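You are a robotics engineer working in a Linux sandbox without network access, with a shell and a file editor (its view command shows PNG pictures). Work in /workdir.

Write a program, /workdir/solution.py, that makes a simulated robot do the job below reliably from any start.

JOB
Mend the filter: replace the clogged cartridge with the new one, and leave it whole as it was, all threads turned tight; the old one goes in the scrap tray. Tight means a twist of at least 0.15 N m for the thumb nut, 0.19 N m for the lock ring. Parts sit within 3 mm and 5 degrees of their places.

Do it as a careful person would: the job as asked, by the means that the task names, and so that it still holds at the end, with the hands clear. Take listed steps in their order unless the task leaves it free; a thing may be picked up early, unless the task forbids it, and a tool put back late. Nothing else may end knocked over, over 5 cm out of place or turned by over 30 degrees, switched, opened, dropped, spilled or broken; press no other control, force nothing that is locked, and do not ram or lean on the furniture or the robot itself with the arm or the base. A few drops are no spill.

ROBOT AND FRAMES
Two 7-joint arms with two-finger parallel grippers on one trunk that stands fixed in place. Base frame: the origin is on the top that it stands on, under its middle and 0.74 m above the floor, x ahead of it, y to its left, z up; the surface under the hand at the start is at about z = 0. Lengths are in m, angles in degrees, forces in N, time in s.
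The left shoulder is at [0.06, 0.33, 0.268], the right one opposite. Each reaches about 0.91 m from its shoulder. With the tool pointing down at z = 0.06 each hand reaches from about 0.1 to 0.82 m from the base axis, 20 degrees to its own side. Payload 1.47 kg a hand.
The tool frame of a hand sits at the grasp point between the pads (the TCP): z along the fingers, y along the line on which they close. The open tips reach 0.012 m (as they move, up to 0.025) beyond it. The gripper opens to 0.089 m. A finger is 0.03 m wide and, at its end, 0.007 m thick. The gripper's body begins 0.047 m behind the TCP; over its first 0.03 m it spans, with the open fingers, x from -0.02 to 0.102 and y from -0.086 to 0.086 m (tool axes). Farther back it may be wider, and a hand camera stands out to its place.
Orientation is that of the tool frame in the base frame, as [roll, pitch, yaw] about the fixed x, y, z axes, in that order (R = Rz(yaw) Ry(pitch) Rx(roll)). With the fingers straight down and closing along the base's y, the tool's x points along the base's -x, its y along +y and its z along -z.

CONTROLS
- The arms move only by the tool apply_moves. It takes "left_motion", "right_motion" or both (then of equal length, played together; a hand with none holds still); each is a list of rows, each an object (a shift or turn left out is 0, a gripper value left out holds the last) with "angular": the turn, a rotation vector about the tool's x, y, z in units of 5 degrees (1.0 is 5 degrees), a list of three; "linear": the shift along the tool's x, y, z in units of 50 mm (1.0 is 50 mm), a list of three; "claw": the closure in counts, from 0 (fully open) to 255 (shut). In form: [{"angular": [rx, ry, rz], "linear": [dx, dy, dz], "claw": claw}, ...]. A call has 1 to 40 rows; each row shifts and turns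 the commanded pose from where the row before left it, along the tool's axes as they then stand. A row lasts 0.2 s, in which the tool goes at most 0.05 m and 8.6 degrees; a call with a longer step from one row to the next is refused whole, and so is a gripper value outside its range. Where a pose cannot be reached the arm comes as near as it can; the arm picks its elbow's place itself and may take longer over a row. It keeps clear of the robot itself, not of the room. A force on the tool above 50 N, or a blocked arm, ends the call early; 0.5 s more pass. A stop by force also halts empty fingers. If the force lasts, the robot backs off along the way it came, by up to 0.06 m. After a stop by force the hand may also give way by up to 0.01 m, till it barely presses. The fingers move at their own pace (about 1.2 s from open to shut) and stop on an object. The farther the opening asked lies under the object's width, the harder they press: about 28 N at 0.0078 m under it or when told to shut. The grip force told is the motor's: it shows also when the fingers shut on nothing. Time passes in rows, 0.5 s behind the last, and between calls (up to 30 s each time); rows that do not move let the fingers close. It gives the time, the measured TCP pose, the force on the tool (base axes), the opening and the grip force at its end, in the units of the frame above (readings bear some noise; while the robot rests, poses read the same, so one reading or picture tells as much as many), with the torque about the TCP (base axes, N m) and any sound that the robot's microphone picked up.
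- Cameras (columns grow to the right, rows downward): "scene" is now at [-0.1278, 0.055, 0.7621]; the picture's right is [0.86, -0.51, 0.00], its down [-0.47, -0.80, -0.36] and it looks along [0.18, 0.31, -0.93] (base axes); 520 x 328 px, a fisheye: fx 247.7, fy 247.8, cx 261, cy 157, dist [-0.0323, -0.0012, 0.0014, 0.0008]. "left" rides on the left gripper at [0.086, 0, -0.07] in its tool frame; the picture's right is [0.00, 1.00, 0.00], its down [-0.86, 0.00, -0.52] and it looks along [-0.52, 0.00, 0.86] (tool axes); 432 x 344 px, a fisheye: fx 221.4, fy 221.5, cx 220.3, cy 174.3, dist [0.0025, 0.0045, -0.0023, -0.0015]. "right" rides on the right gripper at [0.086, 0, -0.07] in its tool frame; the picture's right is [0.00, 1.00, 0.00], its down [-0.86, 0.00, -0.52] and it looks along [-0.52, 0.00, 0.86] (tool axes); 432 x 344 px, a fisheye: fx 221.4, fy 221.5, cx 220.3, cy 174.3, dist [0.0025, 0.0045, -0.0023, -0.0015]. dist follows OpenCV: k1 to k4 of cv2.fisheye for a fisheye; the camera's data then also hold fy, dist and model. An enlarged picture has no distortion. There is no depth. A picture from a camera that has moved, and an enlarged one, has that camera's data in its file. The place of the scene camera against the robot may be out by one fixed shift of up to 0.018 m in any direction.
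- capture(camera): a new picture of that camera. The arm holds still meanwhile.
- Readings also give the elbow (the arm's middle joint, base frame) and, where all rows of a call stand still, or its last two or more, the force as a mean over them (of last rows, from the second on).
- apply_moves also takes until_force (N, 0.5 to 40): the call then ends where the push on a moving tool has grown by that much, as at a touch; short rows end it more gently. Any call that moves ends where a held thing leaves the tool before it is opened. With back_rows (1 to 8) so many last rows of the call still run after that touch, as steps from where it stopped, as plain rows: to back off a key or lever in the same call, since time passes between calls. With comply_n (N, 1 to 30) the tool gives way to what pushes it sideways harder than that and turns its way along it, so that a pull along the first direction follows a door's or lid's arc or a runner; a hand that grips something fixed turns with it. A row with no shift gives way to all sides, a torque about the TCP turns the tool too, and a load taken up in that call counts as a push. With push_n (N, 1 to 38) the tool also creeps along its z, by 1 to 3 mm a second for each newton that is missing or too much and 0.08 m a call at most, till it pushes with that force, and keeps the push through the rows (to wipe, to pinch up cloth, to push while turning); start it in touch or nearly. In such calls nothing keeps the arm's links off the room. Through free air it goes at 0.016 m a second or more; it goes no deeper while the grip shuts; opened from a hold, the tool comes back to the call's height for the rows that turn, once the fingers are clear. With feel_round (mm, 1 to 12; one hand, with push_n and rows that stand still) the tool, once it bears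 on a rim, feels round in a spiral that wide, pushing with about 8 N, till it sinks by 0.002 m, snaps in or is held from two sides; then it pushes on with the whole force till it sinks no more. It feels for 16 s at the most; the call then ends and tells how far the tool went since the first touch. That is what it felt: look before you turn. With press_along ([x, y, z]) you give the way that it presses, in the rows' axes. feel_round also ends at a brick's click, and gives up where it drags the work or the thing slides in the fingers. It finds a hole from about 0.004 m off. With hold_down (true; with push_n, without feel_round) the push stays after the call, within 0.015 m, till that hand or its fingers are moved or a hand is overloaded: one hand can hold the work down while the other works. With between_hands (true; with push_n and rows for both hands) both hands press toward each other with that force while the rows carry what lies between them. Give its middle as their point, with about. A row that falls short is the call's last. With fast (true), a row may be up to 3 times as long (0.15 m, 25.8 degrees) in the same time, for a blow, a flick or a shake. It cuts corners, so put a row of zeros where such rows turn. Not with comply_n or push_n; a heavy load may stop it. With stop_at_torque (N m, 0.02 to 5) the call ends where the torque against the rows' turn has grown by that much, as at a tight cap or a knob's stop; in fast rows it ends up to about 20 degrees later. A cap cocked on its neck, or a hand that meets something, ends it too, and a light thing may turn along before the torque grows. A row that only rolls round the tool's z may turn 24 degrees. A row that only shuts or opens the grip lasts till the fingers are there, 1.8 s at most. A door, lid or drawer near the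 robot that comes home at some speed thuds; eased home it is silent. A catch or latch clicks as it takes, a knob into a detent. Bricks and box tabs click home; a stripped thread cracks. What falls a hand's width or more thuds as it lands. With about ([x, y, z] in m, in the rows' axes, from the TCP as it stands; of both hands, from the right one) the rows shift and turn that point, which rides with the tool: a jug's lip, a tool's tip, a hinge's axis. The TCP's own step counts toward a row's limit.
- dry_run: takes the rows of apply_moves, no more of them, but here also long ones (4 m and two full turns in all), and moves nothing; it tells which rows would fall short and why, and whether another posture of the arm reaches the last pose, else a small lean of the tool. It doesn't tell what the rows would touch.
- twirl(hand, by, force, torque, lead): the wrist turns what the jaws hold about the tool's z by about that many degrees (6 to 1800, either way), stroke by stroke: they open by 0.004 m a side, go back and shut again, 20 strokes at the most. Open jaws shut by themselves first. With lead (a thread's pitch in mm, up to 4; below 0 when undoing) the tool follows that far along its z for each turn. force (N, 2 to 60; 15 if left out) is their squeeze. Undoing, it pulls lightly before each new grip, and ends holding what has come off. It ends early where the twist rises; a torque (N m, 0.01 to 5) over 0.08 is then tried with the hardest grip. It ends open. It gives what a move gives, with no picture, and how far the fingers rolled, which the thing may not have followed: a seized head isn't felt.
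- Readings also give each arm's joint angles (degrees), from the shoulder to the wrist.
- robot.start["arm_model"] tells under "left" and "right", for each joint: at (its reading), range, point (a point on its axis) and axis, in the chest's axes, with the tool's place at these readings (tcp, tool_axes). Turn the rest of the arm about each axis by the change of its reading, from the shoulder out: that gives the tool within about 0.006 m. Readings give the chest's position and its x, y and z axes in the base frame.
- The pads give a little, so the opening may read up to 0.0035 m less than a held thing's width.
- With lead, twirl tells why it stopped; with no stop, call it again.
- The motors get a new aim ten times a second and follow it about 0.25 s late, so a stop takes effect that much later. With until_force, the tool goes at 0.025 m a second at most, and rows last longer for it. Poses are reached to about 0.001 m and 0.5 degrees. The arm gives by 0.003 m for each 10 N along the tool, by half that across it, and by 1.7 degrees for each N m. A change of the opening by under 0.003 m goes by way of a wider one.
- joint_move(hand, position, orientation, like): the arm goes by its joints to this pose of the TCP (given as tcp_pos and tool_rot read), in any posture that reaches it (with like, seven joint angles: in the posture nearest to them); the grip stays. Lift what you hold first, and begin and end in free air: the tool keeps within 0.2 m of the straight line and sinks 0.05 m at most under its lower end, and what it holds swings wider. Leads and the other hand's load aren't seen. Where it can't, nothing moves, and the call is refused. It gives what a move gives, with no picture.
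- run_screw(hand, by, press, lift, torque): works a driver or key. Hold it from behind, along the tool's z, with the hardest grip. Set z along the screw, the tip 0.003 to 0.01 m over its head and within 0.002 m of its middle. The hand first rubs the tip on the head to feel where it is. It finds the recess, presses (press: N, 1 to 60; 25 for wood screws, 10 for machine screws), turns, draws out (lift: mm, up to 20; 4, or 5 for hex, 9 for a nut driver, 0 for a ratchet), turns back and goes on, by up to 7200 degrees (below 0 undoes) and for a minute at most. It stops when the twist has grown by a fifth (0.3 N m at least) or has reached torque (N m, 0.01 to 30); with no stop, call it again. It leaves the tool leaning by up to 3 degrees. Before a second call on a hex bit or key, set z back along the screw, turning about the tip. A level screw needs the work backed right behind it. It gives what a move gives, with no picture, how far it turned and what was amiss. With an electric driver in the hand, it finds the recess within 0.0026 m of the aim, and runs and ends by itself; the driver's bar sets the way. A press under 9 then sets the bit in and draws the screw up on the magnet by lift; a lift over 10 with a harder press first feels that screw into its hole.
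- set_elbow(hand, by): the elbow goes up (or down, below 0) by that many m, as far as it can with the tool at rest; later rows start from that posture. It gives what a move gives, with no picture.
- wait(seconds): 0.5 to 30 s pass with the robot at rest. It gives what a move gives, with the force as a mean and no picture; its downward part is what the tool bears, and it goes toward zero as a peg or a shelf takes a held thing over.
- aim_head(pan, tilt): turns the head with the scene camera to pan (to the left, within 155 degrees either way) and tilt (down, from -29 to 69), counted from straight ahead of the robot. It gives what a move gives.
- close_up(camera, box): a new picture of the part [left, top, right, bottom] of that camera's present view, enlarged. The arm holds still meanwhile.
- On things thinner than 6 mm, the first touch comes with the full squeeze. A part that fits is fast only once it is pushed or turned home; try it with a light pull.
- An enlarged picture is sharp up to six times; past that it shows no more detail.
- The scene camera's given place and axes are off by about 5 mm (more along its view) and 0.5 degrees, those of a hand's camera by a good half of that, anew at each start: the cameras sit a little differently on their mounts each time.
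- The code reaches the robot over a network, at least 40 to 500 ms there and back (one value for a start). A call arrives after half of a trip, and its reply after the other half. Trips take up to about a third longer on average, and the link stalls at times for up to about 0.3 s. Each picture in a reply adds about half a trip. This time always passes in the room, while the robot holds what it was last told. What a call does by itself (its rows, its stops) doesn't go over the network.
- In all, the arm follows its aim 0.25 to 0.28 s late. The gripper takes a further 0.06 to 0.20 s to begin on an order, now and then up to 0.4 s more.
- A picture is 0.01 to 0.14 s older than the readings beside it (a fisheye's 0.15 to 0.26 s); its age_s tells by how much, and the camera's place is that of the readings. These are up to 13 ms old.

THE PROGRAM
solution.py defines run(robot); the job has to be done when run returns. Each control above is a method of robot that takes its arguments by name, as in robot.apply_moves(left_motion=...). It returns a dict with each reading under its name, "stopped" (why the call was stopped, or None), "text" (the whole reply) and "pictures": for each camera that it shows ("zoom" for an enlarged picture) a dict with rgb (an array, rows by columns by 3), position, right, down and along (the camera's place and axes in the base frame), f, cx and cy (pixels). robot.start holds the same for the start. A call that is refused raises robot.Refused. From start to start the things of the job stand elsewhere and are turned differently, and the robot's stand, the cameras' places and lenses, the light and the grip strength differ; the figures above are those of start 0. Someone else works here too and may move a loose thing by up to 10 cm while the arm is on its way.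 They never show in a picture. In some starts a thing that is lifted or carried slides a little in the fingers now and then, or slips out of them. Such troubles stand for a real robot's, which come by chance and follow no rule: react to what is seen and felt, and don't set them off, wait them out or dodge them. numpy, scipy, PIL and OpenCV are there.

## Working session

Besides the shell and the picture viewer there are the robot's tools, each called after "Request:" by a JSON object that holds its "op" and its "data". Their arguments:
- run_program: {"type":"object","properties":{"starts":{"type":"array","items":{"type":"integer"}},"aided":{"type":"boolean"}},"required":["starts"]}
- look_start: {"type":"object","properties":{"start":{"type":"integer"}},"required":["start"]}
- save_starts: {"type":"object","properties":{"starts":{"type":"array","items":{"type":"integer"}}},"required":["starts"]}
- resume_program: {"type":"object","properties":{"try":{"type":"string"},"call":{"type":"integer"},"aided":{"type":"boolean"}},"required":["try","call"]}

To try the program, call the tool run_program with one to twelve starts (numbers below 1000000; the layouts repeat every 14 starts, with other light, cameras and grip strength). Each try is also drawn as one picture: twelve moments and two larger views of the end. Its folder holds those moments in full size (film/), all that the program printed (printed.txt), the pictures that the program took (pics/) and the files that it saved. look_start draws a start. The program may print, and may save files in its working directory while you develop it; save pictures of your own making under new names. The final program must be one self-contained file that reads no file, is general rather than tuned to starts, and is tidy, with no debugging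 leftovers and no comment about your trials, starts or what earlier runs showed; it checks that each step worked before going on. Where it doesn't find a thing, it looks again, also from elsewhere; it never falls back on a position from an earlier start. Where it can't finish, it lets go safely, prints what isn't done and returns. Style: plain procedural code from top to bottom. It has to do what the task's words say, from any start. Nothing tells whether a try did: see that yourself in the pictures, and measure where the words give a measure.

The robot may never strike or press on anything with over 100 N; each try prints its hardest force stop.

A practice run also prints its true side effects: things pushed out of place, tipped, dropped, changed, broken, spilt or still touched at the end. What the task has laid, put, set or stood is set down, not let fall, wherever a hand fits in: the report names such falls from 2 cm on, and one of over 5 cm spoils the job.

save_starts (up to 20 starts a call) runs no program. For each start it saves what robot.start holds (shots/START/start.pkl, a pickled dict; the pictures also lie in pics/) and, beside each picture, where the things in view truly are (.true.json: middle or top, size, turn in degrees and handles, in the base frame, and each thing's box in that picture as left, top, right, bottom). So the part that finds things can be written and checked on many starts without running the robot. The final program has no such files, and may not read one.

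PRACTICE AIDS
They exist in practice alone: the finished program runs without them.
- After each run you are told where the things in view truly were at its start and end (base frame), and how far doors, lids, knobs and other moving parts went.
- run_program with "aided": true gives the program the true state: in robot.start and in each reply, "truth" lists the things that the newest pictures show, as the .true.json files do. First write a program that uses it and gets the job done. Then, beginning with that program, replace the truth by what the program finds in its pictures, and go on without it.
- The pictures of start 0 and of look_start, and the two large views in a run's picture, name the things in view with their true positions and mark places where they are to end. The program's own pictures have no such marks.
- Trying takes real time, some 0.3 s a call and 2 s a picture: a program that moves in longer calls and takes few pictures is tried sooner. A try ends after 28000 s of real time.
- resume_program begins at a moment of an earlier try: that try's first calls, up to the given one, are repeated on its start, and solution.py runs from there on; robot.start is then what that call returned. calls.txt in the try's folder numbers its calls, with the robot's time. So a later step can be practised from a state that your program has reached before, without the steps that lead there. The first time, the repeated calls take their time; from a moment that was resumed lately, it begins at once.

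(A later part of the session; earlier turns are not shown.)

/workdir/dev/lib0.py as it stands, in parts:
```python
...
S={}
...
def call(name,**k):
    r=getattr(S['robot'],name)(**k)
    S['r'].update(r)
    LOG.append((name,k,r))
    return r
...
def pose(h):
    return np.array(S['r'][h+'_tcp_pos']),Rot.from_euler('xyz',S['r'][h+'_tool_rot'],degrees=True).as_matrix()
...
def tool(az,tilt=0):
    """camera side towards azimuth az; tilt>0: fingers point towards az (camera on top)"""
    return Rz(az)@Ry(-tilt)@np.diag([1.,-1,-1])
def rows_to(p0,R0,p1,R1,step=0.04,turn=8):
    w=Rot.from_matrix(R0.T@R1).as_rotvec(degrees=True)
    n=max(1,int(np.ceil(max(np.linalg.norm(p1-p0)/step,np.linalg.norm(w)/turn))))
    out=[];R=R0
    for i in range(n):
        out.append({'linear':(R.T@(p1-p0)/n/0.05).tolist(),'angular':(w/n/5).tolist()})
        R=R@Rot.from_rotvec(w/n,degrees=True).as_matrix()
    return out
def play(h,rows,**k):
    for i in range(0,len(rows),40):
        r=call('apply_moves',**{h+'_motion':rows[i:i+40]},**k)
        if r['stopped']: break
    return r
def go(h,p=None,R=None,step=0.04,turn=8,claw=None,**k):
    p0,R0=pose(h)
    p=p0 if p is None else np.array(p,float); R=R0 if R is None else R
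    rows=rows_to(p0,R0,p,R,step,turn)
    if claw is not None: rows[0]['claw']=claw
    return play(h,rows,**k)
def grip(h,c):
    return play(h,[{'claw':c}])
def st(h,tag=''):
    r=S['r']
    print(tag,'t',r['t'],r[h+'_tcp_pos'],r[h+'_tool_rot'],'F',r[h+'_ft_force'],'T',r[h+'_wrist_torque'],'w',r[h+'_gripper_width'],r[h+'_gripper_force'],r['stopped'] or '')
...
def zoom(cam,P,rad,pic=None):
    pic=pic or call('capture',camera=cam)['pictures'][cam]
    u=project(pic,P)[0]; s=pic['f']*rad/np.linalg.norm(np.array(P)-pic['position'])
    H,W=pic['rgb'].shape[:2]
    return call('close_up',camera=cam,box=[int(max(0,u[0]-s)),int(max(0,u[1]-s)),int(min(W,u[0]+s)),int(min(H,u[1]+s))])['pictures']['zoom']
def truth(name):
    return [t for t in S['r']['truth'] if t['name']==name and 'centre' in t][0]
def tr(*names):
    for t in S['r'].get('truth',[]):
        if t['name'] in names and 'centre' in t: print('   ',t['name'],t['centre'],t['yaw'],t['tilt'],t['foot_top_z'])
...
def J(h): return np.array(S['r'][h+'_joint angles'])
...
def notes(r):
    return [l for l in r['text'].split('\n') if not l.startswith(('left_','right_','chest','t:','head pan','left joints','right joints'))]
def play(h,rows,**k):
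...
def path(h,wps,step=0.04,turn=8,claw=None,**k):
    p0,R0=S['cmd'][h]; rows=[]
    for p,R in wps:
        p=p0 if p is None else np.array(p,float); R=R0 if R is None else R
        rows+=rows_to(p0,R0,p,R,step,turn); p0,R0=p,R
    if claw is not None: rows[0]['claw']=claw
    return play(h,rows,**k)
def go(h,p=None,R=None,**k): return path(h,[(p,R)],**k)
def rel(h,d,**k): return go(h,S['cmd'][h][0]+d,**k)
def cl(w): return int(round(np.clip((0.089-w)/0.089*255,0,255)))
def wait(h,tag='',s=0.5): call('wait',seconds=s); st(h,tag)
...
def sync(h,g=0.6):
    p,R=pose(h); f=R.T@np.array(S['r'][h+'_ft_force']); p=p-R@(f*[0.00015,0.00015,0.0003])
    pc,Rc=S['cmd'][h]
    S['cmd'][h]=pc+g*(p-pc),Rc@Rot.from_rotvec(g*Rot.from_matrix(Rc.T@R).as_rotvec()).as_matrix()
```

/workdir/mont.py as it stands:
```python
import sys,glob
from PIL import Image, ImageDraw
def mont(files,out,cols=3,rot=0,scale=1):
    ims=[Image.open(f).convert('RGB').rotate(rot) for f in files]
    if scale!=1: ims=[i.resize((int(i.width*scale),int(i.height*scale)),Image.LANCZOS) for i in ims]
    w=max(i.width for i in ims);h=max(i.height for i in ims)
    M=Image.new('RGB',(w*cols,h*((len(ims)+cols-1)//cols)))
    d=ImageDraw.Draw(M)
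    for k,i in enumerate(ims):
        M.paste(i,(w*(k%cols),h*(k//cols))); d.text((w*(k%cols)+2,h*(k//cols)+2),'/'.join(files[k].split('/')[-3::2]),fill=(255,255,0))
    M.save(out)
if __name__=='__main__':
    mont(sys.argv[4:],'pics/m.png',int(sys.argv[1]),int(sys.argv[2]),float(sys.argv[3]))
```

Request:
{"op": "run_program", "data": {"starts": [2], "aided": true}}

```text
start 2: the program ran to its end; ended at 171 s after 98 calls; force stops 0; side effects: none; picture: runs/007_start2/film.png
truly, at the start (base frame, m): cartridge middle [0.144, 0.222, 0.022], turned -176.0 degrees; baffle disc middle [0.277, 0.16, 0.106], turned -90.0 degrees; filter bowl middle [0.277, 0.16, 0.104], turned -90.0 degrees; thumb nut middle [0.277, 0.16, 0.118], turned -90.0 degrees; lock ring middle [0.277, 0.16, 0.053], turned -90.0 degrees; clogged cartridge middle [0.277, 0.16, 0.079], turned -90.0 degrees; scrap tray top [0.273, 0.338, 0.004], turned 97.0 degrees; filter leaflet middle [0.538, 0.159, 0.133], turned -85.0 degrees; scrap tray middle [0.273, 0.338, 0.018], turned 97.0 degrees
truly, at the end (base frame, m): cartridge middle [0.144, 0.222, 0.022], turned -176.0 degrees; baffle disc middle [0.277, 0.16, 0.106], turned -90.0 degrees; filter bowl middle [0.277, 0.159, 0.104], turned -90.0 degrees; thumb nut middle [0.277, 0.16, 0.118], turned -90.0 degrees; lock ring middle [0.277, 0.16, 0.059], turned -2.0 degrees; clogged cartridge middle [0.277, 0.16, 0.079], turned -90.0 degrees; scrap tray top [0.273, 0.338, 0.004], turned 97.0 degrees; round locating stop middle [0.259, -0.26, 0.014], turned -90.0 degrees; pine rail blank middle [0.184, -0.303, 0.01], turned -90.0 degrees; rest pad middle [0.261, -0.319, 0.006], turned -90.0 degrees; spacer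 sleeve middle [0.329, -0.305, 0.016], turned -90.0 degrees; scrap tray middle [0.273, 0.338, 0.018], turned 97.0 degrees; filter leaflet middle [0.538, 0.159, 0.133], turned -85.0 degrees; rest pad middle [0.261, -0.377, 0.006], turned -90.0 degrees; spacer sleeve middle [0.329, -0.365, 0.016], turned -90.0 degrees
03, 0.01, -0.01] w 0.0566 26.9 
turned t 121.0 [0.2786, 0.1557, 0.0738] [179.7, -55.1, 111.6] F [-1.7, 0.2, 4.3] T [0.15, -0.12, 0.0] w 0.0566 27.2 
pull t 121.9 [0.2786, 0.1557, 0.0738] [179.7, -55.1, 111.4] F [0.1, 4.4, -0.3] T [0.26, -0.13, 0.01] w 0.0566 27.6 
    lock ring [0.277, 0.16, 0.058] 89.0 0 [0.049, 0.066]
grip t 130.6 [0.272, 0.158, 0.072] [-179.7, -55.1, 20.8] F [-0.8, -1.2, 0.0] T [0.05, -0.03, -0.01] w 0.0566 27.6 
turned t 133.6 [0.279, 0.1545, 0.0724] [-179.8, -54.8, 110.5] F [-0.2, 1.4, -2.0] T [-0.17, 0.1, 0.0] w 0.0566 27.2 
pull t 134.4 [0.279, 0.1545, 0.0724] [-179.8, -54.7, 110.4] F [-0.1, 3.6, -9.5] T [-0.12, 0.07, 0.04] w 0.0566 27.0 
    lock ring [0.277, 0.16, 0.058] 178.0 0 [0.05, 0.067]
grip t 144.4 [0.2729, 0.1583, 0.0739] [179.8, -55.1, 21.1] F [0.2, 0.5, 0.5] T [0.02, 0.02, -0.01] w 0.0563 27.6 
turned t 147.4 [0.2787, 0.1557, 0.0744] [179.8, -55.1, 111.0] F [0.8, 2.6, 2.1] T [0.04, 0.0, 0.0] w 0.0563 28.0 
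pull t 148.2 [0.2787, 0.1557, 0.0744] [179.8, -55.1, 111.0] F [2.2, 6.2, -3.1] T [0.11, -0.02, -0.01] w 0.0563 27.4 
    lock ring [0.277, 0.16, 0.059] -92.0 0 [0.05, 0.067]
grip t 156.6 [0.2726, 0.1582, 0.0734] [179.5, -54.9, 21.2] F [-0.7, 0.2, -0.8] T [0.03, 0.0, -0.01] w 0.0561 27.6 
turned t 159.6 [0.279, 0.1549, 0.0736] [-179.9, -54.8, 110.9] F [-0.7, 1.4, -0.4] T [0.0, 0.0, -0.01] w 0.0561 27.4 
pull t 160.4 [0.28, 0.154, 0.0764] [-180.0, -54.7, 111.0] F [-1.0, 0.3, -0.4] T [-0.01, 0.0, 0.0] w 0.0561 27.6 
    lock ring [0.278, 0.159, 0.062] -2.0 0 [0.053, 0.07]
[ 42.   41.7  -3.5 116.2 -87.6 -53.   27.6]
up t 162.3 [0.2795, 0.1546, 0.0822] [180.0, -54.7, 111.0] F [0.1, -0.2, -0.4] T [0.03, -0.02, 0.02] w 0.0561 26.4 
    filter bowl [0.278, 0.159, 0.104] -90.0 0 [0.052, 0.155]
    lock ring [0.278, 0.159, 0.067] -2.0 0 [0.059, 0.076]
  ! ["stopped in row 6 (right hand): the force on the tool changed by as much as was asked; the commanded pose now lies on the row's line, as far along as the tool got"]
down t 165.3 [0.2789, 0.1554, 0.0736] [179.8, -54.7, 111.2] F [-0.6, 0.7, 0.7] T [0.01, -0.03, 0.03] w 0.0561 28.0 
    filter bowl [0.277, 0.159, 0.104] -90.0 0 [0.052, 0.155]
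    lock ring [0.277, 0.16, 0.059] -2.0 0 [0.05, 0.067]
    filter bowl [0.277, 0.159, 0.104] -90.0 0 [0.052, 0.155]
    lock ring [0.277, 0.16, 0.059] -2.0 0 [0.05, 0.067]
[ 65.9 -49.7  -0.4 159.3   0.4  50.3  -0.5]
    filter bowl [0.277, 0.159, 0.104] -90.0 0 [0.052, 0.155]
    lock ring [0.277, 0.16, 0.059] -2.0 0 [0.05, 0.067]
real 149
```

```bash
cd /workdir; tail -2 runs/007_start2/calls.txt; cat >> dev/lib0.py <<'E'
def settle(h,p,R,tol=0.0005,n=6):
    p=np.array(p,float); es=[]
    for i in range(n):
        go(h,p,R); sync(h,1.0 if i==0 else 0.7)
        e=pose(h)[0]-p; es.append((e*1000).round(1).tolist())
        if np.hypot(*e[:2])<tol and abs(e[2])<0.001: break
    print('settle',es)
def look(h,P,rad,*names):
    z=zoom(h,np.array(P,float),rad); tr(*names); return z
def inhand(h,*names):
    p,R=pose(h); return look(h,p+R@[0,0,0.025],0.035,*names)
E
cat > dev/e4.py <<'E'
def main(robot):
    F=np.array([0.2773,0.1597,0]); h='left'; U=np.array([0,0,1.]); R=tool(-38)
    go('right',[0.25,-0.25,0.33],tool(30))
    go(h,[0.32,0.3,0.35],tool(70),claw=cl(0.06))
    go(h,F+0.22*U,R); sync(h,1); print(J(h))
    look(h,F+0.1*U,0.07)
    settle(h,F+0.19*U,R)
    settle(h,F+0.125*U,R)
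    grip(h,cl(0.035)); wait(h,'bowl'); sync(h)
    go(h,F+0.145*U,step=0.005,until_force=10); st(h,'lift'); tr('lock ring','filter bowl'); sync(h)
    go(h,F+0.22*U,step=0.02); wait(h,'lift'); look(h,F+0.16*U,0.05,'lock ring','filter bowl'); sync(h)
    B=np.array([0.3,0.0,0])
    path(h,[(B+0.22*U,R),(B+0.088*U,R)]); sync(h); tr('lock ring','filter bowl')
    go(h,B+0.068*U,step=0.002,until_force=3); st(h,'down'); tr('lock ring','filter bowl')
    grip(h,cl(0.06)); 
    path(h,[(B+0.2*U,R)]); look(h,B+0.05*U,0.06,'lock ring','filter bowl')
    settle(h,F+0.17*U,R); look(h,F+0.12*U,0.03)
    grip(h,cl(0.036))
    settle(h,F+0.1385*U,R)
    grip(h,cl(0.02)); wait(h,'nut'); tr('thumb nut')
    for i in range(8):
        r=call('twirl',hand=h,by=-360,lead=-1,force=25); st(h,'tw'); print(notes(r),J(h)); tr('thumb nut')
        if r['left_gripper_force']>5: break
E
cat dev/lib0.py dev/e4.py > solution.py
```

```text
97 166.8 s apply_moves
98 170.7 s apply_moves
```

Request:
{"op": "resume_program", "data": {"try": "007_start2", "call": 98, "aided": true}}

```text
start 2: the program ran to its end; ended at 428 s after 47 calls; force stops 0; side effects: filter nut is still touched; picture: runs/008_start2/film.png
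truly, at the start (base frame, m): cartridge middle [0.144, 0.222, 0.022], turned -176.0 degrees; baffle disc middle [0.277, 0.16, 0.106], turned -90.0 degrees; filter bowl middle [0.277, 0.16, 0.104], turned -90.0 degrees; thumb nut middle [0.277, 0.16, 0.118], turned -90.0 degrees; lock ring middle [0.277, 0.16, 0.053], turned -90.0 degrees; clogged cartridge middle [0.277, 0.16, 0.079], turned -90.0 degrees; scrap tray top [0.273, 0.338, 0.004], turned 97.0 degrees; filter leaflet middle [0.538, 0.159, 0.133], turned -85.0 degrees; scrap tray middle [0.273, 0.338, 0.018], turned 97.0 degrees
truly, at the end (base frame, m): cartridge middle [0.144, 0.222, 0.022], turned -176.0 degrees; baffle disc middle [0.277, 0.16, 0.106], turned -90.0 degrees; filter bowl middle [0.301, -0.001, 0.052], turned -90.0 degrees; thumb nut middle [0.277, 0.161, 0.13], turned 108.0 degrees; lock ring middle [0.3, -0.001, 0.009], turned -2.0 degrees; clogged cartridge middle [0.277, 0.16, 0.079], turned -90.0 degrees; scrap tray top [0.273, 0.338, 0.004], turned 97.0 degrees; scrap tray middle [0.273, 0.338, 0.018], turned 97.0 degrees; filter leaflet middle [0.538, 0.159, 0.133], turned -85.0 degrees; round locating stop middle [0.259, -0.26, 0.014], turned -90.0 degrees; spacer sleeve middle [0.329, -0.305, 0.016], turned -90.0 degrees; pine rail blank middle [0.184, -0.303, 0.01], turned -90.0 degrees; rest pad middle [0.261, -0.319, 0.006], turned -90.0 degrees; spacer sleeve middle [0.329, -0.365, 0.016], turned -90.0 degrees; rest pad middle [0.261, -0.377, 0.006], turned -90.0 degrees
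0.301, -0.001, 0.052] -90.0 1 [0.0, 0.104]
    lock ring [0.3, -0.001, 0.009] -2.0 0 [0.0, 0.017]
    filter bowl [0.301, -0.001, 0.052] -90.0 0 [0.0, 0.103]
    lock ring [0.3, -0.001, 0.009] -2.0 0 [0.0, 0.017]
settle [[-0.6, -1.9, -1.1], [0.7, -0.1, 0.1], [0.0, 0.4, 1.2], [-0.1, 0.5, 1.0], [-0.2, 0.5, 0.1], [0.6, 0.1, 0.0]]
settle [[-0.9, 0.9, -1.7], [0.7, -0.2, 0.3], [-0.7, -0.4, 0.4], [0.2, -1.2, 0.3], [-0.7, -0.4, 0.5], [0.8, -0.1, 0.2]]
nut t 215.6 [0.2779, 0.1592, 0.1389] [179.8, 0.2, -37.9] F [0.9, -0.8, 0.8] T [0.0, -0.01, 0.02] w 0.025 16.2 
    thumb nut [0.277, 0.16, 0.118] -90.0 0 [0.111, 0.126]
tw t 240.4 [0.2767, 0.1601, 0.1397] [-179.7, 0.2, 142.1] F [-0.2, -0.2, 0.2] T [-0.01, 0.02, 0.01] w 0.038 0.1 
['fingers rolled: -360.0', 'strokes: 3'] [-11.8 -48.6  49.6 159.5  40.2  63.3 147.5]
    thumb nut [0.277, 0.16, 0.119] -91.0 0 [0.112, 0.127]
tw t 274.1 [0.2769, 0.16, 0.1404] [180.0, 0.3, 142.3] F [0.3, -0.4, 0.1] T [0.0, 0.0, 0.01] w 0.038 0.0 
['fingers rolled: -360.0', 'strokes: 3'] [ -9.4 -47.1  47.7 159.8  38.1  61.8 149.6]
    thumb nut [0.277, 0.16, 0.12] -91.0 0 [0.113, 0.128]
tw t 308.3 [0.2767, 0.1601, 0.1407] [179.8, 0.1, 142.2] F [-0.9, 0.3, 0.4] T [0.02, 0.0, 0.01] w 0.038 0.0 
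['fingers rolled: -360.0', 'strokes: 3'] [ -8.1 -46.1  46.7 159.8  36.5  61.2 150.9]
    thumb nut [0.277, 0.16, 0.121] -91.0 0 [0.114, 0.129]
tw t 341.9 [0.2765, 0.1606, 0.141] [-179.8, -0.3, 142.3] F [0.4, -0.1, -0.4] T [-0.01, 0.01, 0.01] w 0.038 0.0 
['fingers rolled: -360.0', 'strokes: 3'] [ -7.5 -45.1  45.7 159.6  35.6  61.1 151.5]
    thumb nut [0.277, 0.16, 0.122] -91.0 0 [0.115, 0.13]
tw t 375.9 [0.2772, 0.1599, 0.142] [-179.6, -0.1, 142.5] F [0.6, 0.0, -0.5] T [0.03, -0.01, -0.01] w 0.0371 0.1 
['fingers rolled: -360.0', 'strokes: 3'] [ -7.  -44.8  45.  159.6  35.3  60.8 151.7]
    thumb nut [0.277, 0.16, 0.123] -91.0 0 [0.116, 0.131]
tw t 410.1 [0.2772, 0.16, 0.1426] [-179.4, 0.2, 142.3] F [0.3, -0.2, 0.8] T [-0.02, 0.02, -0.02] w 0.0371 0.1 
['fingers rolled: -360.0', 'strokes: 3'] [ -6.5 -44.9  44.4 159.8  35.2  60.7 151.5]
    thumb nut [0.277, 0.16, 0.124] -92.0 0 [0.117, 0.132]
tw t 428.2 [0.2771, 0.1611, 0.1477] [-179.6, 0.0, 162.1] F [0.5, -0.6, 0.0] T [-0.04, 0.01, 0.03] w 0.0246 27.9 it has come off its thread and is still held
['fingers rolled: -200.0', 'strokes: 2', 'stopped: it has come off its thread and is still held'] [-10.3 -48.4  47.1 159.   37.9  64.1 168.7]
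    thumb nut [0.277, 0.161, 0.13] 108.0 1 [0.122, 0.137]
real 191
```

```bash
cd /workdir; head -n 16 runs/008_start2/printed.txt | cut -c1-200; tail -1 runs/008_start2/calls.txt; python3 mont.py 4 0 0.95 runs/008_start2/pics/[1-9]*zoom.png runs/008_start2/pics/[1-9]*left.png
```

```text
[ 18.4 -40.8  17.  151.6  11.7  68.5 -11.2]
settle [[0.2, -0.1, 1.7], [-0.1, -0.1, -0.8]]
settle [[-0.2, 1.4, 0.4], [-1.2, 0.7, -0.8], [-0.3, 0.0, -0.8]]
bowl t 187.1 [0.277, 0.1598, 0.1243] [-179.9, -0.3, -38.1] F [-0.6, 0.7, -0.5] T [0.0, 0.03, -0.01] w 0.0416 26.9 
  ! ["stopped in row 4 (left hand): the force on the tool changed by as much as was asked; the commanded pose now lies on the row's line, as far along as the tool got"]
lift t 188.5 [0.2778, 0.1592, 0.1311] [-179.9, -0.3, -38.1] F [0.3, 0.3, -0.8] T [0.02, 0.01, -0.01] w 0.0416 26.7 stopped in row 4 (left hand): the force on the tool changed by as much as was asked; 
    filter bowl [0.278, 0.159, 0.11] -90.0 0 [0.059, 0.162]
    lock ring [0.277, 0.16, 0.059] -2.0 0 [0.051, 0.068]
lift t 191.2 [0.2787, 0.159, 0.2191] [-179.9, -0.3, -38.1] F [-0.3, -0.2, -1.1] T [0.04, 0.01, -0.01] w 0.0416 27.5 
    filter bowl [0.279, 0.159, 0.198] -90.0 0 [0.147, 0.25]
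    lock ring [0.279, 0.159, 0.147] -2.0 0 [0.139, 0.156]
    filter bowl [0.298, 0.002, 0.068] -90.0 1 [0.016, 0.12]
    lock ring [0.297, 0.003, 0.017] -1.0 1 [0.008, 0.026]
  ! ["stopped in row 10 (left hand): the force on the tool changed by as much as was asked; the commanded pose now lies on the row's line, as far along as the tool got"]
down t 197.2 [0.3006, -0.0007, 0.0724] [179.9, 0.1, -37.9] F [-0.2, 0.3, 0.4] T [-0.03, -0.03, 0.01] w 0.0416 27.2 stopped in row 10 (left hand): the force on the tool changed by as much as was asked;
    filter bowl [0.301, -0.001, 0.052] -90.0 1 [0.0, 0.104]
145 428.2 s twirl
```

View /workdir/pics/m.png

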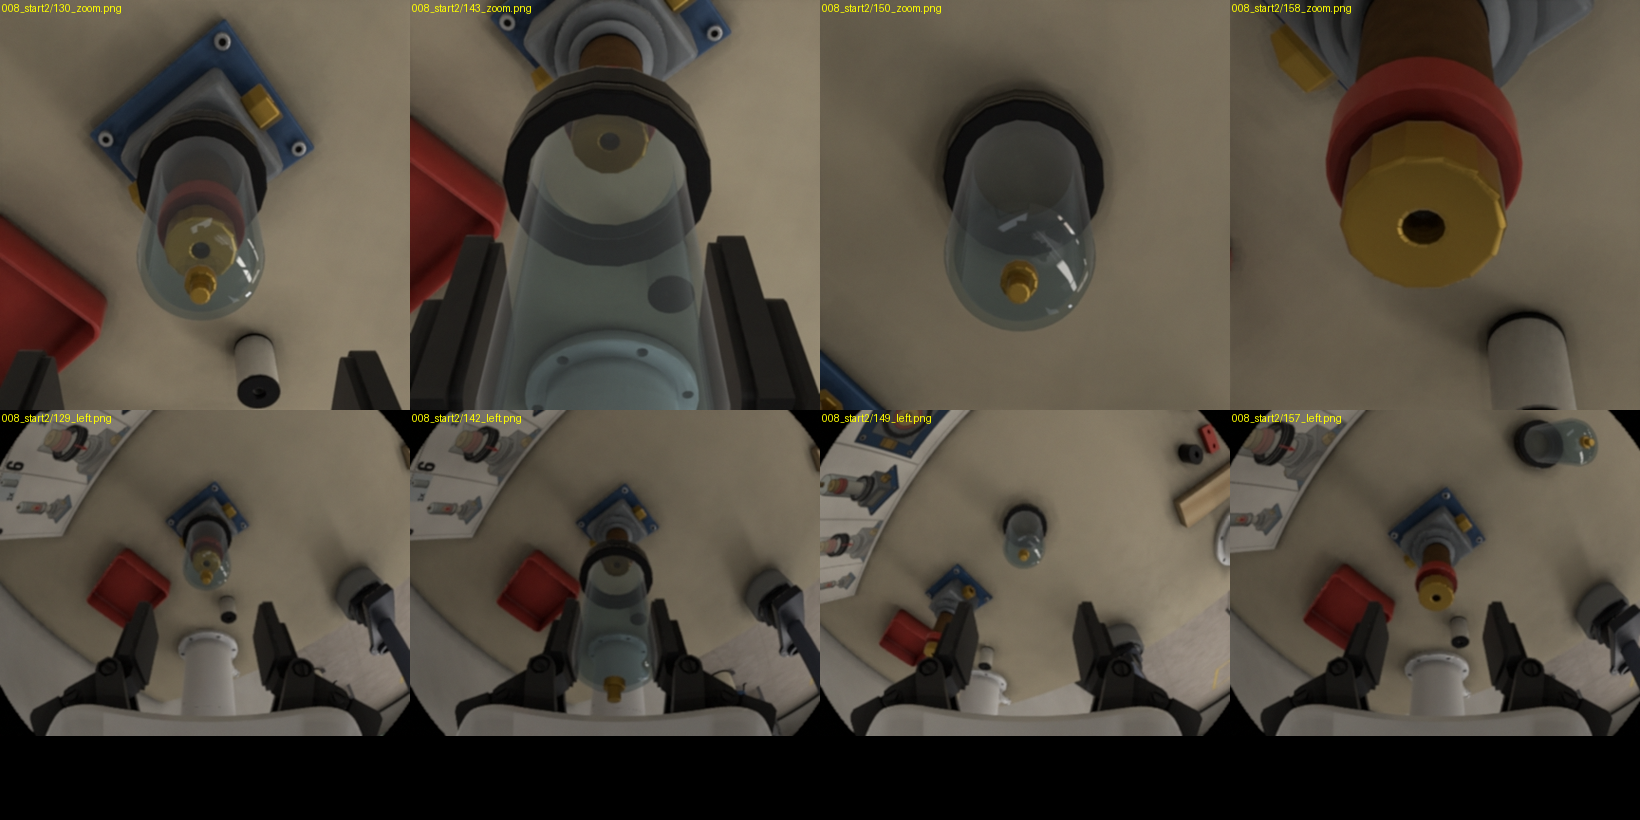

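```bash
cd /workdir; cat >> dev/lib0.py <<'E'
def notes(r):
    return [l[:150] for l in r['text'].split('\n') if not l.startswith(('left_','right_','chest','t:','head pan','left joints','right joints')) and 'as much as was asked' not in l]
def st(h,tag=''):
    r=S['r']
    print(tag,r[h+'_tcp_pos'],r[h+'_tool_rot'],'F',r[h+'_ft_force'],'T',r[h+'_wrist_torque'],'w',r[h+'_gripper_width'],r[h+'_gripper_force'],'STOP' if r['stopped'] else '')
def settle(h,p,R,tol=0.0005,n=6):
    p=np.array(p,float)
    for i in range(n):
        go(h,p,R); sync(h,0.7 if i==0 else 0.4)
        e=pose(h)[0]-p
        if np.hypot(*e[:2])<tol and abs(e[2])<0.001: break
    print('settle',i+1,(e*1000).round(1))
U=np.array([0,0,1.])
E
cat > dev/e5.py <<'E'
def put(h,B,z,R,name,w):
    path(h,[(B+0.2*U,R),(B+(z+0.008)*U,R)]); sync(h)
    go(h,B+(z-0.004)*U,step=0.002,until_force=3); st(h,'down'); tr(name)
    grip(h,cl(w)); go(h,B+(z+0.05)*U); look(h,B+(z-0.015)*U,0.03,name); go(h,B+0.2*U)
def main(robot):
    F=np.array([0.2773,0.16,0]); h='left'; R=tool(-38)
    rel(h,0.05*U); go(h,None,tool(60)); go(h,None,R); inhand(h,'thumb nut')
    put(h,np.array([0.2,0.08,0]),0.0275,R,'thumb nut',0.045)
    go(h,F+0.2*U); settle(h,F+0.16*U,R); look(h,F+0.115*U,0.03)
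    settle(h,F+0.1275*U,R); grip(h,cl(0.024)); st(h,'disc'); sync(h)
    go(h,F+0.16*U,step=0.004,until_force=10); st(h,'lift'); go(h,F+0.2*U); inhand(h,'baffle disc')
    put(h,np.array([0.36,0.24,0]),0.0265,tool(-120),'baffle disc',0.05)
    go(h,F+0.2*U,R); settle(h,F+0.16*U,R); look(h,F+0.11*U,0.03)
    settle(h,F+0.105*U,R); grip(h,cl(0.018)); st(h,'old'); sync(h)
    go(h,F+0.19*U,step=0.005,until_force=10); st(h,'lift'); go(h,F+0.2*U); inhand(h,'clogged cartridge')
    put(h,np.array([0.273,0.338,0.004]),0.048,R,'clogged cartridge',0.045)
    go(h,F+0.2*U,R); settle(h,F+0.16*U,R); look(h,F+0.1*U,0.05)
    C=np.array([0.144,0.222,0])
    go(h,[0.2,0.19,0.2],tool(-52)); print(J(h)); go(h,C+0.2*U); print(J(h)); st(h)
    for z in (0.15,0.1,0.048):
        print(z,call('dry_run',left_motion=rows_to(*S['cmd'][h],C+z*U,tool(-52)))['text'])
E
cat dev/lib0.py dev/e5.py > solution.py
```

```text
(no output)
```

Request:
{"op": "resume_program", "data": {"try": "008_start2", "call": 145, "aided": true}}

```text
start 2: the program ran to its end; ended at 506 s after 75 calls; force stops 0; side effects: none; picture: runs/009_start2/film.png
truly, at the start (base frame, m): cartridge middle [0.144, 0.222, 0.022], turned -176.0 degrees; baffle disc middle [0.277, 0.16, 0.106], turned -90.0 degrees; filter bowl middle [0.277, 0.16, 0.104], turned -90.0 degrees; thumb nut middle [0.277, 0.16, 0.118], turned -90.0 degrees; lock ring middle [0.277, 0.16, 0.053], turned -90.0 degrees; clogged cartridge middle [0.277, 0.16, 0.079], turned -90.0 degrees; scrap tray top [0.273, 0.338, 0.004], turned 97.0 degrees; filter leaflet middle [0.538, 0.159, 0.133], turned -85.0 degrees; scrap tray middle [0.273, 0.338, 0.018], turned 97.0 degrees
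truly, at the end (base frame, m): cartridge middle [0.144, 0.222, 0.022], turned -176.0 degrees; baffle disc middle [0.36, 0.24, 0.005], turned -172.0 degrees; filter bowl middle [0.301, -0.001, 0.052], turned -90.0 degrees; thumb nut middle [0.201, 0.08, 0.008], turned -92.0 degrees; lock ring middle [0.3, -0.001, 0.009], turned -2.0 degrees; clogged cartridge middle [0.272, 0.339, 0.026], turned -90.0 degrees; scrap tray top [0.273, 0.338, 0.004], turned 97.0 degrees; scrap tray middle [0.273, 0.338, 0.018], turned 97.0 degrees; round locating stop middle [0.259, -0.26, 0.014], turned -90.0 degrees; spacer sleeve middle [0.329, -0.305, 0.016], turned -90.0 degrees; pine rail blank middle [0.184, -0.303, 0.01], turned -90.0 degrees; rest pad middle [0.261, -0.319, 0.006], turned -90.0 degrees; spacer sleeve middle [0.329, -0.365, 0.016], turned -90.0 degrees; rest pad middle [0.261, -0.377, 0.006], turned -90.0 degrees; filter leaflet middle [0.538, 0.159, 0.133], turned -85.0 degrees
    thumb nut [0.277, 0.16, 0.18] -92.0 1 [0.172, 0.188]
down [0.201, 0.0797, 0.0257] [-179.9, -0.1, -37.6] F [-0.1, 1.3, 0.9] T [-0.01, 0.0, -0.01] w 0.0244 27.9 STOP
    thumb nut [0.201, 0.08, 0.008] -92.0 1 [0.0, 0.015]
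    thumb nut [0.201, 0.08, 0.008] -92.0 0 [0.0, 0.015]
settle 6 [ 0.3 -0.6 -0.2]
settle 6 [ 0.2  0.5 -0.5]
disc [0.2774, 0.1603, 0.127] [179.9, -0.1, -37.6] F [0.5, -0.1, 0.1] T [0.0, -0.04, 0.0] w 0.0317 27.5 
lift [0.2767, 0.1593, 0.1622] [179.8, 0.2, -37.6] F [-0.8, -0.2, -0.5] T [0.0, 0.0, 0.01] w 0.0317 27.4 
    baffle disc [0.277, 0.16, 0.181] -90.0 0 [0.176, 0.186]
down [0.36, 0.2398, 0.0261] [179.9, 0.2, -119.9] F [-0.3, -0.1, -0.3] T [0.0, -0.02, 0.06] w 0.0317 26.8 STOP
    baffle disc [0.36, 0.24, 0.005] -172.0 0 [0.0, 0.01]
    baffle disc [0.36, 0.24, 0.005] -172.0 0 [0.0, 0.01]
settle 5 [ 0.2 -0.3  0.3]
settle 6 [ 0.2 -0.5  0.6]
old [0.2776, 0.1596, 0.1056] [179.8, -0.1, -38.2] F [0.8, 0.1, 1.1] T [0.02, -0.01, -0.02] w 0.026 27.5 
lift [0.2774, 0.1598, 0.1903] [179.9, 0.1, -38.1] F [-0.7, 0.0, -0.6] T [0.02, -0.01, 0.01] w 0.026 27.5 
    clogged cartridge [0.277, 0.16, 0.173] -90.0 0 [0.151, 0.195]
down [0.2729, 0.3381, 0.0528] [179.9, 0.1, -38.1] F [-0.6, 0.0, 1.0] T [0.0, 0.07, 0.01] w 0.026 27.3 STOP
    clogged cartridge [0.272, 0.339, 0.026] -90.0 0 [0.004, 0.048]
    clogged cartridge [0.272, 0.339, 0.026] -90.0 0 [0.004, 0.048]
settle 2 [-0.3  0.2  0.1]
[ 36.  -61.3   7.4 165.5   6.9  75.6 -13.9]
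[ 40.3 -81.7   7.8 170.7   7.8  90.7 -10.2]
 [0.1459, 0.2218, 0.1972] [179.9, -0.2, -51.7] F [0.2, -0.1, -0.6] T [-0.02, 0.0, 0.01] w 0.0448 0.0 
0.15 every row is in reach
0.1 every row is in reach
0.048 left hand would fall short: row 3, 4 (row 3: joint 2, 4 at its end (1 is at the shoulder); short by 0.017 m and 0.0 degrees; another posture of the arm reaches the last pose)
real 80
```

```bash
cd /workdir; tail -4 runs/009_start2/calls.txt; python3 mont.py 5 0 0.8 runs/009_start2/pics/[1-9]*zoom.png
```

```text
217 505.4 s apply_moves
218 505.5 s dry_run
219 505.6 s dry_run
220 505.6 s dry_run
```

View /workdir/pics/m.png

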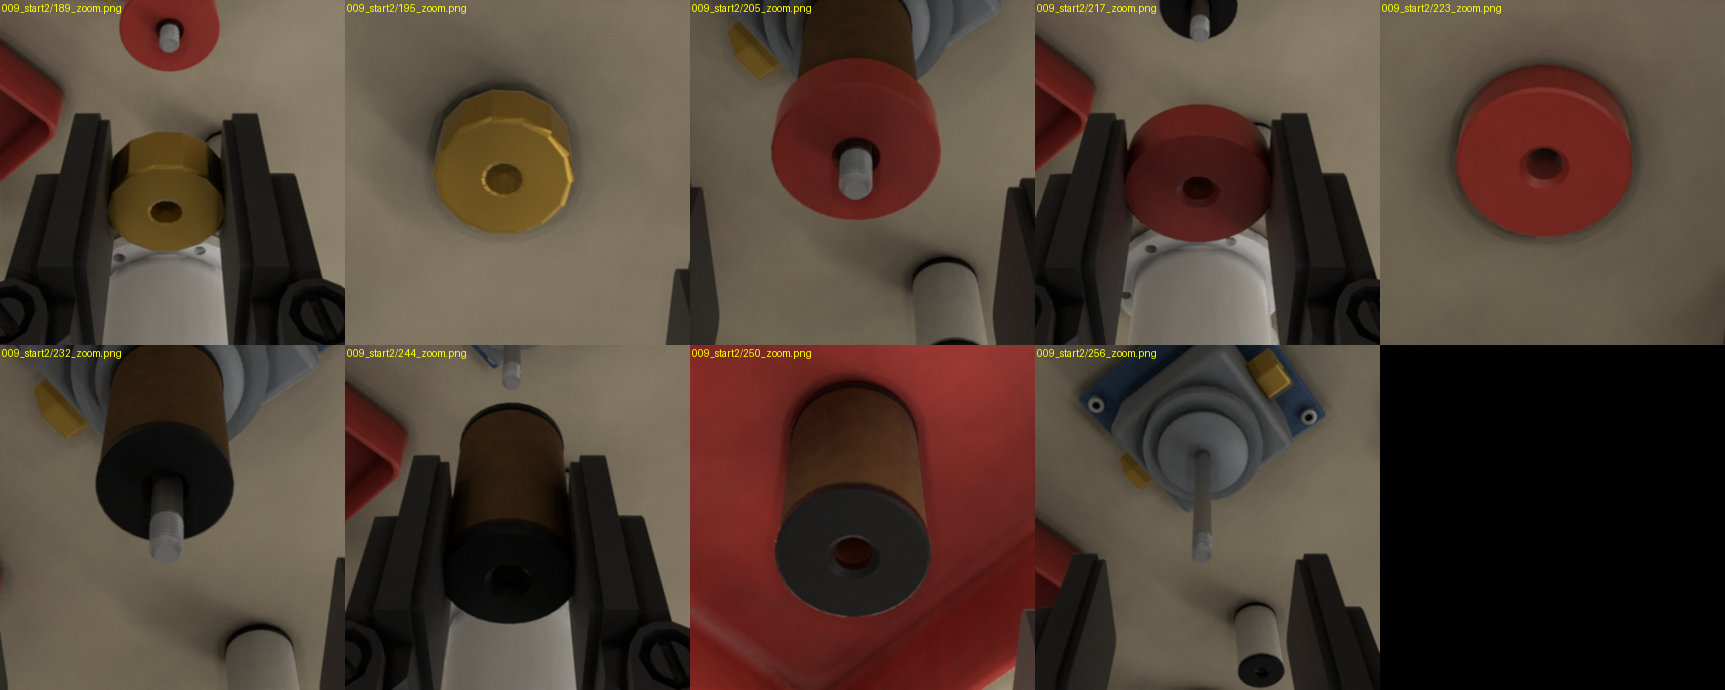

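```bash
cd /workdir; cat > dev/e6.py <<'E'
def pick(h,B,z,R,name,w):
    path(h,[(B+0.2*U,R),(B+(z+0.05)*U,R)],claw=cl(w+0.02)); sync(h); look(h,B+(z-0.015)*U,0.03,name)
    B=np.r_[truth(name)['centre'][:2],0]
    settle(h,B+z*U,R); grip(h,cl(w-0.008)); st(h,'got'); sync(h); go(h,B+0.22*U); inhand(h,name)
def main(robot):
    F=np.array([0.2773,0.16,0]); h='right'; R=tool(0)
    go('left',[0.3,0.2,0.3],tool(0)); go('left',[0.38,0.42,0.35],tool(60)); print(J('left'))
    go(h,[0.22,0.0,0.25],R); print(J(h))
    pick(h,np.array([0.144,0.222,0]),0.048,tool(30),'cartridge',0.026); print(J(h))
    R=tool(66)
    go(h,F+0.2*U,R); settle(h,F+0.175*U+[0.001,0,0],R)
    go(h,F+0.1*U,step=0.003,until_force=5); st(h,'in'); tr('cartridge')
    if pose(h)[0][2]>0.11:
        sync(h,1); go(h,F+0.1*U,step=0.003,until_force=5); st(h,'in'); tr('cartridge')
    if pose(h)[0][2]>0.11: return
    grip(h,cl(0.045)); go(h,F+0.2*U); tr('cartridge')
    pick(h,np.array([0.36,0.24,0]),0.0265,R,'baffle disc',0.032)
    go(h,F+0.2*U,R); settle(h,F+0.153*U,R)
    go(h,F+0.12*U,step=0.002,until_force=5); st(h,'in'); tr('baffle disc')
    if pose(h)[0][2]>0.132: return
    grip(h,cl(0.045)); go(h,F+0.2*U); tr('baffle disc')
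    pick(h,np.array([0.2,0.08,0]),0.0275,tool(150),'thumb nut',0.025)
    go(h,F+0.2*U,R); settle(h,F+0.153*U,R)
    go(h,F+0.135*U,step=0.001,until_force=4); st(h,'in'); tr('thumb nut')
    for i in range(4):
        r=call('twirl',hand=h,by=360 if i==0 else 1080,lead=1,force=25,torque=0.22); st(h,'tw'); print(notes(r),J(h)); tr('thumb nut')
        if r['stopped']: break
E
cat dev/lib0.py dev/e6.py > solution.py
```

```text
(no output)
```

Request:
{"op": "resume_program", "data": {"try": "009_start2", "call": 220, "aided": true}}

```text
start 2: the program ran to its end; ended at 550 s after 37 calls; force stops 0; side effects: filter baffle is still touched; picture: runs/010_start2/film.png
truly, at the start (base frame, m): cartridge middle [0.144, 0.222, 0.022], turned -176.0 degrees; baffle disc middle [0.277, 0.16, 0.106], turned -90.0 degrees; filter bowl middle [0.277, 0.16, 0.104], turned -90.0 degrees; thumb nut middle [0.277, 0.16, 0.118], turned -90.0 degrees; lock ring middle [0.277, 0.16, 0.053], turned -90.0 degrees; clogged cartridge middle [0.277, 0.16, 0.079], turned -90.0 degrees; scrap tray top [0.273, 0.338, 0.004], turned 97.0 degrees; filter leaflet middle [0.538, 0.159, 0.133], turned -85.0 degrees; scrap tray middle [0.273, 0.338, 0.018], turned 97.0 degrees
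truly, at the end (base frame, m): cartridge middle [0.144, 0.222, 0.022], turned -176.0 degrees; baffle disc middle [0.277, 0.16, 0.116], turned -173.0 degrees; filter bowl middle [0.301, -0.001, 0.052], turned -90.0 degrees; thumb nut middle [0.201, 0.08, 0.008], turned -92.0 degrees; lock ring middle [0.3, -0.001, 0.009], turned -2.0 degrees; clogged cartridge middle [0.272, 0.339, 0.026], turned -90.0 degrees; scrap tray top [0.273, 0.338, 0.004], turned 97.0 degrees; scrap tray middle [0.273, 0.338, 0.018], turned 97.0 degrees; filter leaflet middle [0.538, 0.159, 0.133], turned -85.0 degrees; round locating stop middle [0.259, -0.26, 0.014], turned -90.0 degrees
[-11.7 -28.   -2.9 122.7  -1.5  85.3  45.7]
[ 42.4 -21.4  19.3 133.4   7.6  67.3  57.5]
  ! ['right hand out of reach, approached as far as the arm can: row 5 (row 5: the arm would meet the other arm; short by 0.024 m and 3.0 degrees)']
    cartridge [0.144, 0.222, 0.022] -176.0 0 [0.0, 0.044]
  ! ['right hand out of reach, approached as far as the arm can: row 3 (row 3: the arm would meet the other arm; short by 0.035 m and 2.0 degrees)']
  ! ['right hand out of reach, approached as far as the arm can: row 1 (row 1: the arm would meet the other arm; short by 0.037 m and 2.0 degrees)']
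  ! ['right hand out of reach, approached as far as the arm can: row 1 (row 1: the arm would meet the other arm; short by 0.036 m and 2.0 degrees)']
  ! ['right hand out of reach, approached as far as the arm can: row 1 (row 1: the arm would meet the other arm; short by 0.034 m and 2.0 degrees)']
  ! ['right hand out of reach, approached as far as the arm can: row 1 (row 1: the arm would meet the other arm; short by 0.038 m and 2.0 degrees)']
  ! ['right hand out of reach, approached as far as the arm can: row 1 (row 1: the arm would meet the other arm; short by 0.038 m and 2.0 degrees)']
settle 6 [ 11.8 -37.9 100.7]
got [0.1558, 0.1841, 0.1488] [-179.8, -0.2, 25.1] F [0.1, 0.5, -0.2] T [-0.01, 0.03, 0.0] w 0.0178 0.1 
  ! ['right hand out of reach, approached as far as the arm can: row 1 (row 1: the arm would meet the other arm; short by 0.029 m and 0.0 degrees)']
    cartridge [0.144, 0.222, 0.022] -176.0 0 [0.0, 0.044]
[ 51.4  16.8  30.3 111.9 -10.5  53.7  61.8]
settle 2 [-0.2  0.4 -0.2]
in [0.2781, 0.1588, 0.1003] [-179.9, 0.3, 66.2] F [-0.3, -0.7, 0.1] T [-0.02, -0.01, 0.0] w 0.0178 0.1 
    cartridge [0.144, 0.222, 0.022] -176.0 0 [0.0, 0.044]
    cartridge [0.144, 0.222, 0.022] -176.0 0 [0.0, 0.044]
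    baffle disc [0.36, 0.24, 0.005] -172.0 0 [0.0, 0.01]
settle 2 [-0.2  0.1  0.7]
got [0.3601, 0.2401, 0.0273] [179.7, 0.0, 66.2] F [-0.9, -0.1, 0.6] T [-0.02, 0.0, 0.01] w 0.0315 27.4 
    baffle disc [0.36, 0.239, 0.198] -172.0 0 [0.193, 0.203]
settle 4 [-0.4  0.1  0.5]
in [0.2777, 0.1603, 0.1378] [180.0, -0.3, 66.0] F [-1.0, -1.2, -0.3] T [-0.01, 0.0, -0.02] w 0.0315 26.7 STOP
    baffle disc [0.277, 0.16, 0.116] -173.0 0 [0.11, 0.121]
real 31
```

```bash
cd /workdir; cat > dev/e6.py <<'E'
def pick(h,B,z,R,name,w):
    path(h,[(B+0.2*U,R),(B+(z+0.05)*U,R)],claw=cl(w+0.02)); sync(h); print(J(h)); look(h,B+(z-0.015)*U,0.03,name)
    B=np.r_[truth(name)['centre'][:2],0]; off=-0.012*R[:,2]*[1,1,0]
    settle(h,B+z*U+off,R); grip(h,cl(w-0.008)); st(h,'got'); print(J(h)); sync(h); go(h,B+0.2*U); inhand(h,name)
    return off
def main(robot):
    F=np.array([0.2773,0.16,0]); h='left'
    off=pick(h,np.array([0.144,0.222,0]),0.046,tool(-52,-15),'cartridge',0.026); print(J(h))
    R=tool(-38,-15)
    go(h,F+0.2*U,R); settle(h,F+off+0.175*U+[0.001,0,0],R)
    go(h,F+off+0.098*U,step=0.003,until_force=5); st(h,'in'); tr('cartridge')
    if pose(h)[0][2]>0.11:
        sync(h,1); go(h,F+off+0.098*U,step=0.003,until_force=5); st(h,'in'); tr('cartridge')
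    if pose(h)[0][2]>0.11: return
    grip(h,cl(0.045)); go(h,F+off+0.2*U); tr('cartridge')
    R=tool(-38)
    pick(h,np.array([0.36,0.24,0]),0.0265,tool(-90),'baffle disc',0.032)
    go(h,F+0.2*U,R); settle(h,F+0.153*U,R)
    go(h,F+0.12*U,step=0.002,until_force=5); st(h,'in'); tr('baffle disc')
    if pose(h)[0][2]>0.132: return
    grip(h,cl(0.045)); go(h,F+0.2*U); tr('baffle disc')
    pick(h,np.array([0.2,0.08,0]),0.0275,tool(-90),'thumb nut',0.025)
    go(h,F+0.2*U,R); settle(h,F+0.153*U,R)
    go(h,F+0.135*U,step=0.001,until_force=4); st(h,'in'); tr('thumb nut')
    for i in range(4):
        r=call('twirl',hand=h,by=360 if i==0 else 1080,lead=1,force=25,torque=0.22); st(h,'tw'); print(notes(r),J(h)); tr('thumb nut')
        if r['stopped']: break
E
cat dev/lib0.py dev/e6.py > solution.py
```

```text
(no output)
```

Request:
{"op": "resume_program", "data": {"try": "009_start2", "call": 220, "aided": true}}

```text
start 2: the program ran to its end; ended at 522 s after 18 calls; force stops 0; side effects: filter element is still touched; picture: runs/011_start2/film.png
truly, at the start (base frame, m): cartridge middle [0.144, 0.222, 0.022], turned -176.0 degrees; baffle disc middle [0.277, 0.16, 0.106], turned -90.0 degrees; filter bowl middle [0.277, 0.16, 0.104], turned -90.0 degrees; thumb nut middle [0.277, 0.16, 0.118], turned -90.0 degrees; lock ring middle [0.277, 0.16, 0.053], turned -90.0 degrees; clogged cartridge middle [0.277, 0.16, 0.079], turned -90.0 degrees; scrap tray top [0.273, 0.338, 0.004], turned 97.0 degrees; filter leaflet middle [0.538, 0.159, 0.133], turned -85.0 degrees; scrap tray middle [0.273, 0.338, 0.018], turned 97.0 degrees
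truly, at the end (base frame, m): cartridge middle [0.279, 0.16, 0.142], turned -162.0 degrees; baffle disc middle [0.36, 0.24, 0.005], turned -172.0 degrees; filter bowl middle [0.301, -0.001, 0.052], turned -90.0 degrees; thumb nut middle [0.201, 0.08, 0.008], turned -92.0 degrees; lock ring middle [0.3, -0.001, 0.009], turned -2.0 degrees; clogged cartridge middle [0.272, 0.339, 0.026], turned -90.0 degrees; scrap tray top [0.273, 0.338, 0.004], turned 97.0 degrees; scrap tray middle [0.273, 0.338, 0.018], turned 97.0 degrees; filter leaflet middle [0.538, 0.159, 0.133], turned -85.0 degrees; round locating stop middle [0.259, -0.26, 0.014], turned -90.0 degrees; spacer sleeve middle [0.329, -0.305, 0.016], turned -90.0 degrees; pine rail blank middle [0.184, -0.303, 0.01], turned -90.0 degrees; rest pad middle [0.261, -0.319, 0.006], turned -90.0 degrees; spacer sleeve middle [0.329, -0.365, 0.016], turned -90.0 degrees; rest pad middle [0.261, -0.377, 0.006], turned -90.0 degrees
[ 40.8 -52.3  15.2 176.6  11.4  70.8  -8.7]
    cartridge [0.144, 0.222, 0.022] -176.0 0 [0.0, 0.044]
settle 2 [ 0.2  0.4 -0.3]
got [0.1462, 0.2199, 0.0458] [179.9, 14.8, -52.1] F [0.0, -0.4, 0.6] T [0.02, 0.04, -0.03] w 0.0257 27.8 
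[ 40.6 -38.6  17.2 180.7  13.7  52.5  -9.2]
    cartridge [0.142, 0.225, 0.177] -176.0 0 [0.155, 0.199]
[ 38.6 -60.4  10.5 162.7   6.8  92.1 -10. ]
settle 6 [ 0.8  1.  -0.2]
in [0.2812, 0.1578, 0.166] [-179.8, 15.0, -37.5] F [-0.9, -0.2, 0.3] T [-0.01, -0.01, -0.04] w 0.0257 27.1 STOP
    cartridge [0.279, 0.16, 0.142] -162.0 0 [0.12, 0.164]
in [0.2811, 0.1578, 0.1659] [-179.8, 15.0, -37.5] F [0.3, -0.2, 0.8] T [0.04, -0.03, 0.01] w 0.0257 27.3 STOP
    cartridge [0.279, 0.16, 0.142] -162.0 0 [0.12, 0.164]
real 13
```

```bash
cd /workdir; tail -1 runs/011_start2/calls.txt; python3 - <<'E'
s=open('dev/e6.py').read()
a=s.index("    off=pick(h,np.array([0.144"); b=s.index("    if pose(h)[0][2]>0.11: return")
s=s[:a]+'''    R=pose(h)[1]; off=-0.012*R[:,2]*[1,1,0]
    play(h,[{}]*5,push_n=8,feel_round=3,press_along=(R.T@-U).tolist()); st(h,'feel'); print(S['r']['t']); tr('cartridge')
    p=pose(h)[0]; go(h,[p[0],p[1],0.098],step=0.003,until_force=8,comply_n=2); st(h,'in'); tr('cartridge')
'''+s[b:]
s=s.replace('''    for i in range(4):
''','''    play(h,[{}]*5,push_n=5); st(h,'push'); tr('thumb nut')
    for i in range(4):
''')
open('dev/e7.py','w').write(s)
E
cat dev/lib0.py dev/e7.py > solution.py
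```

```text
238 522.2 s apply_moves
```

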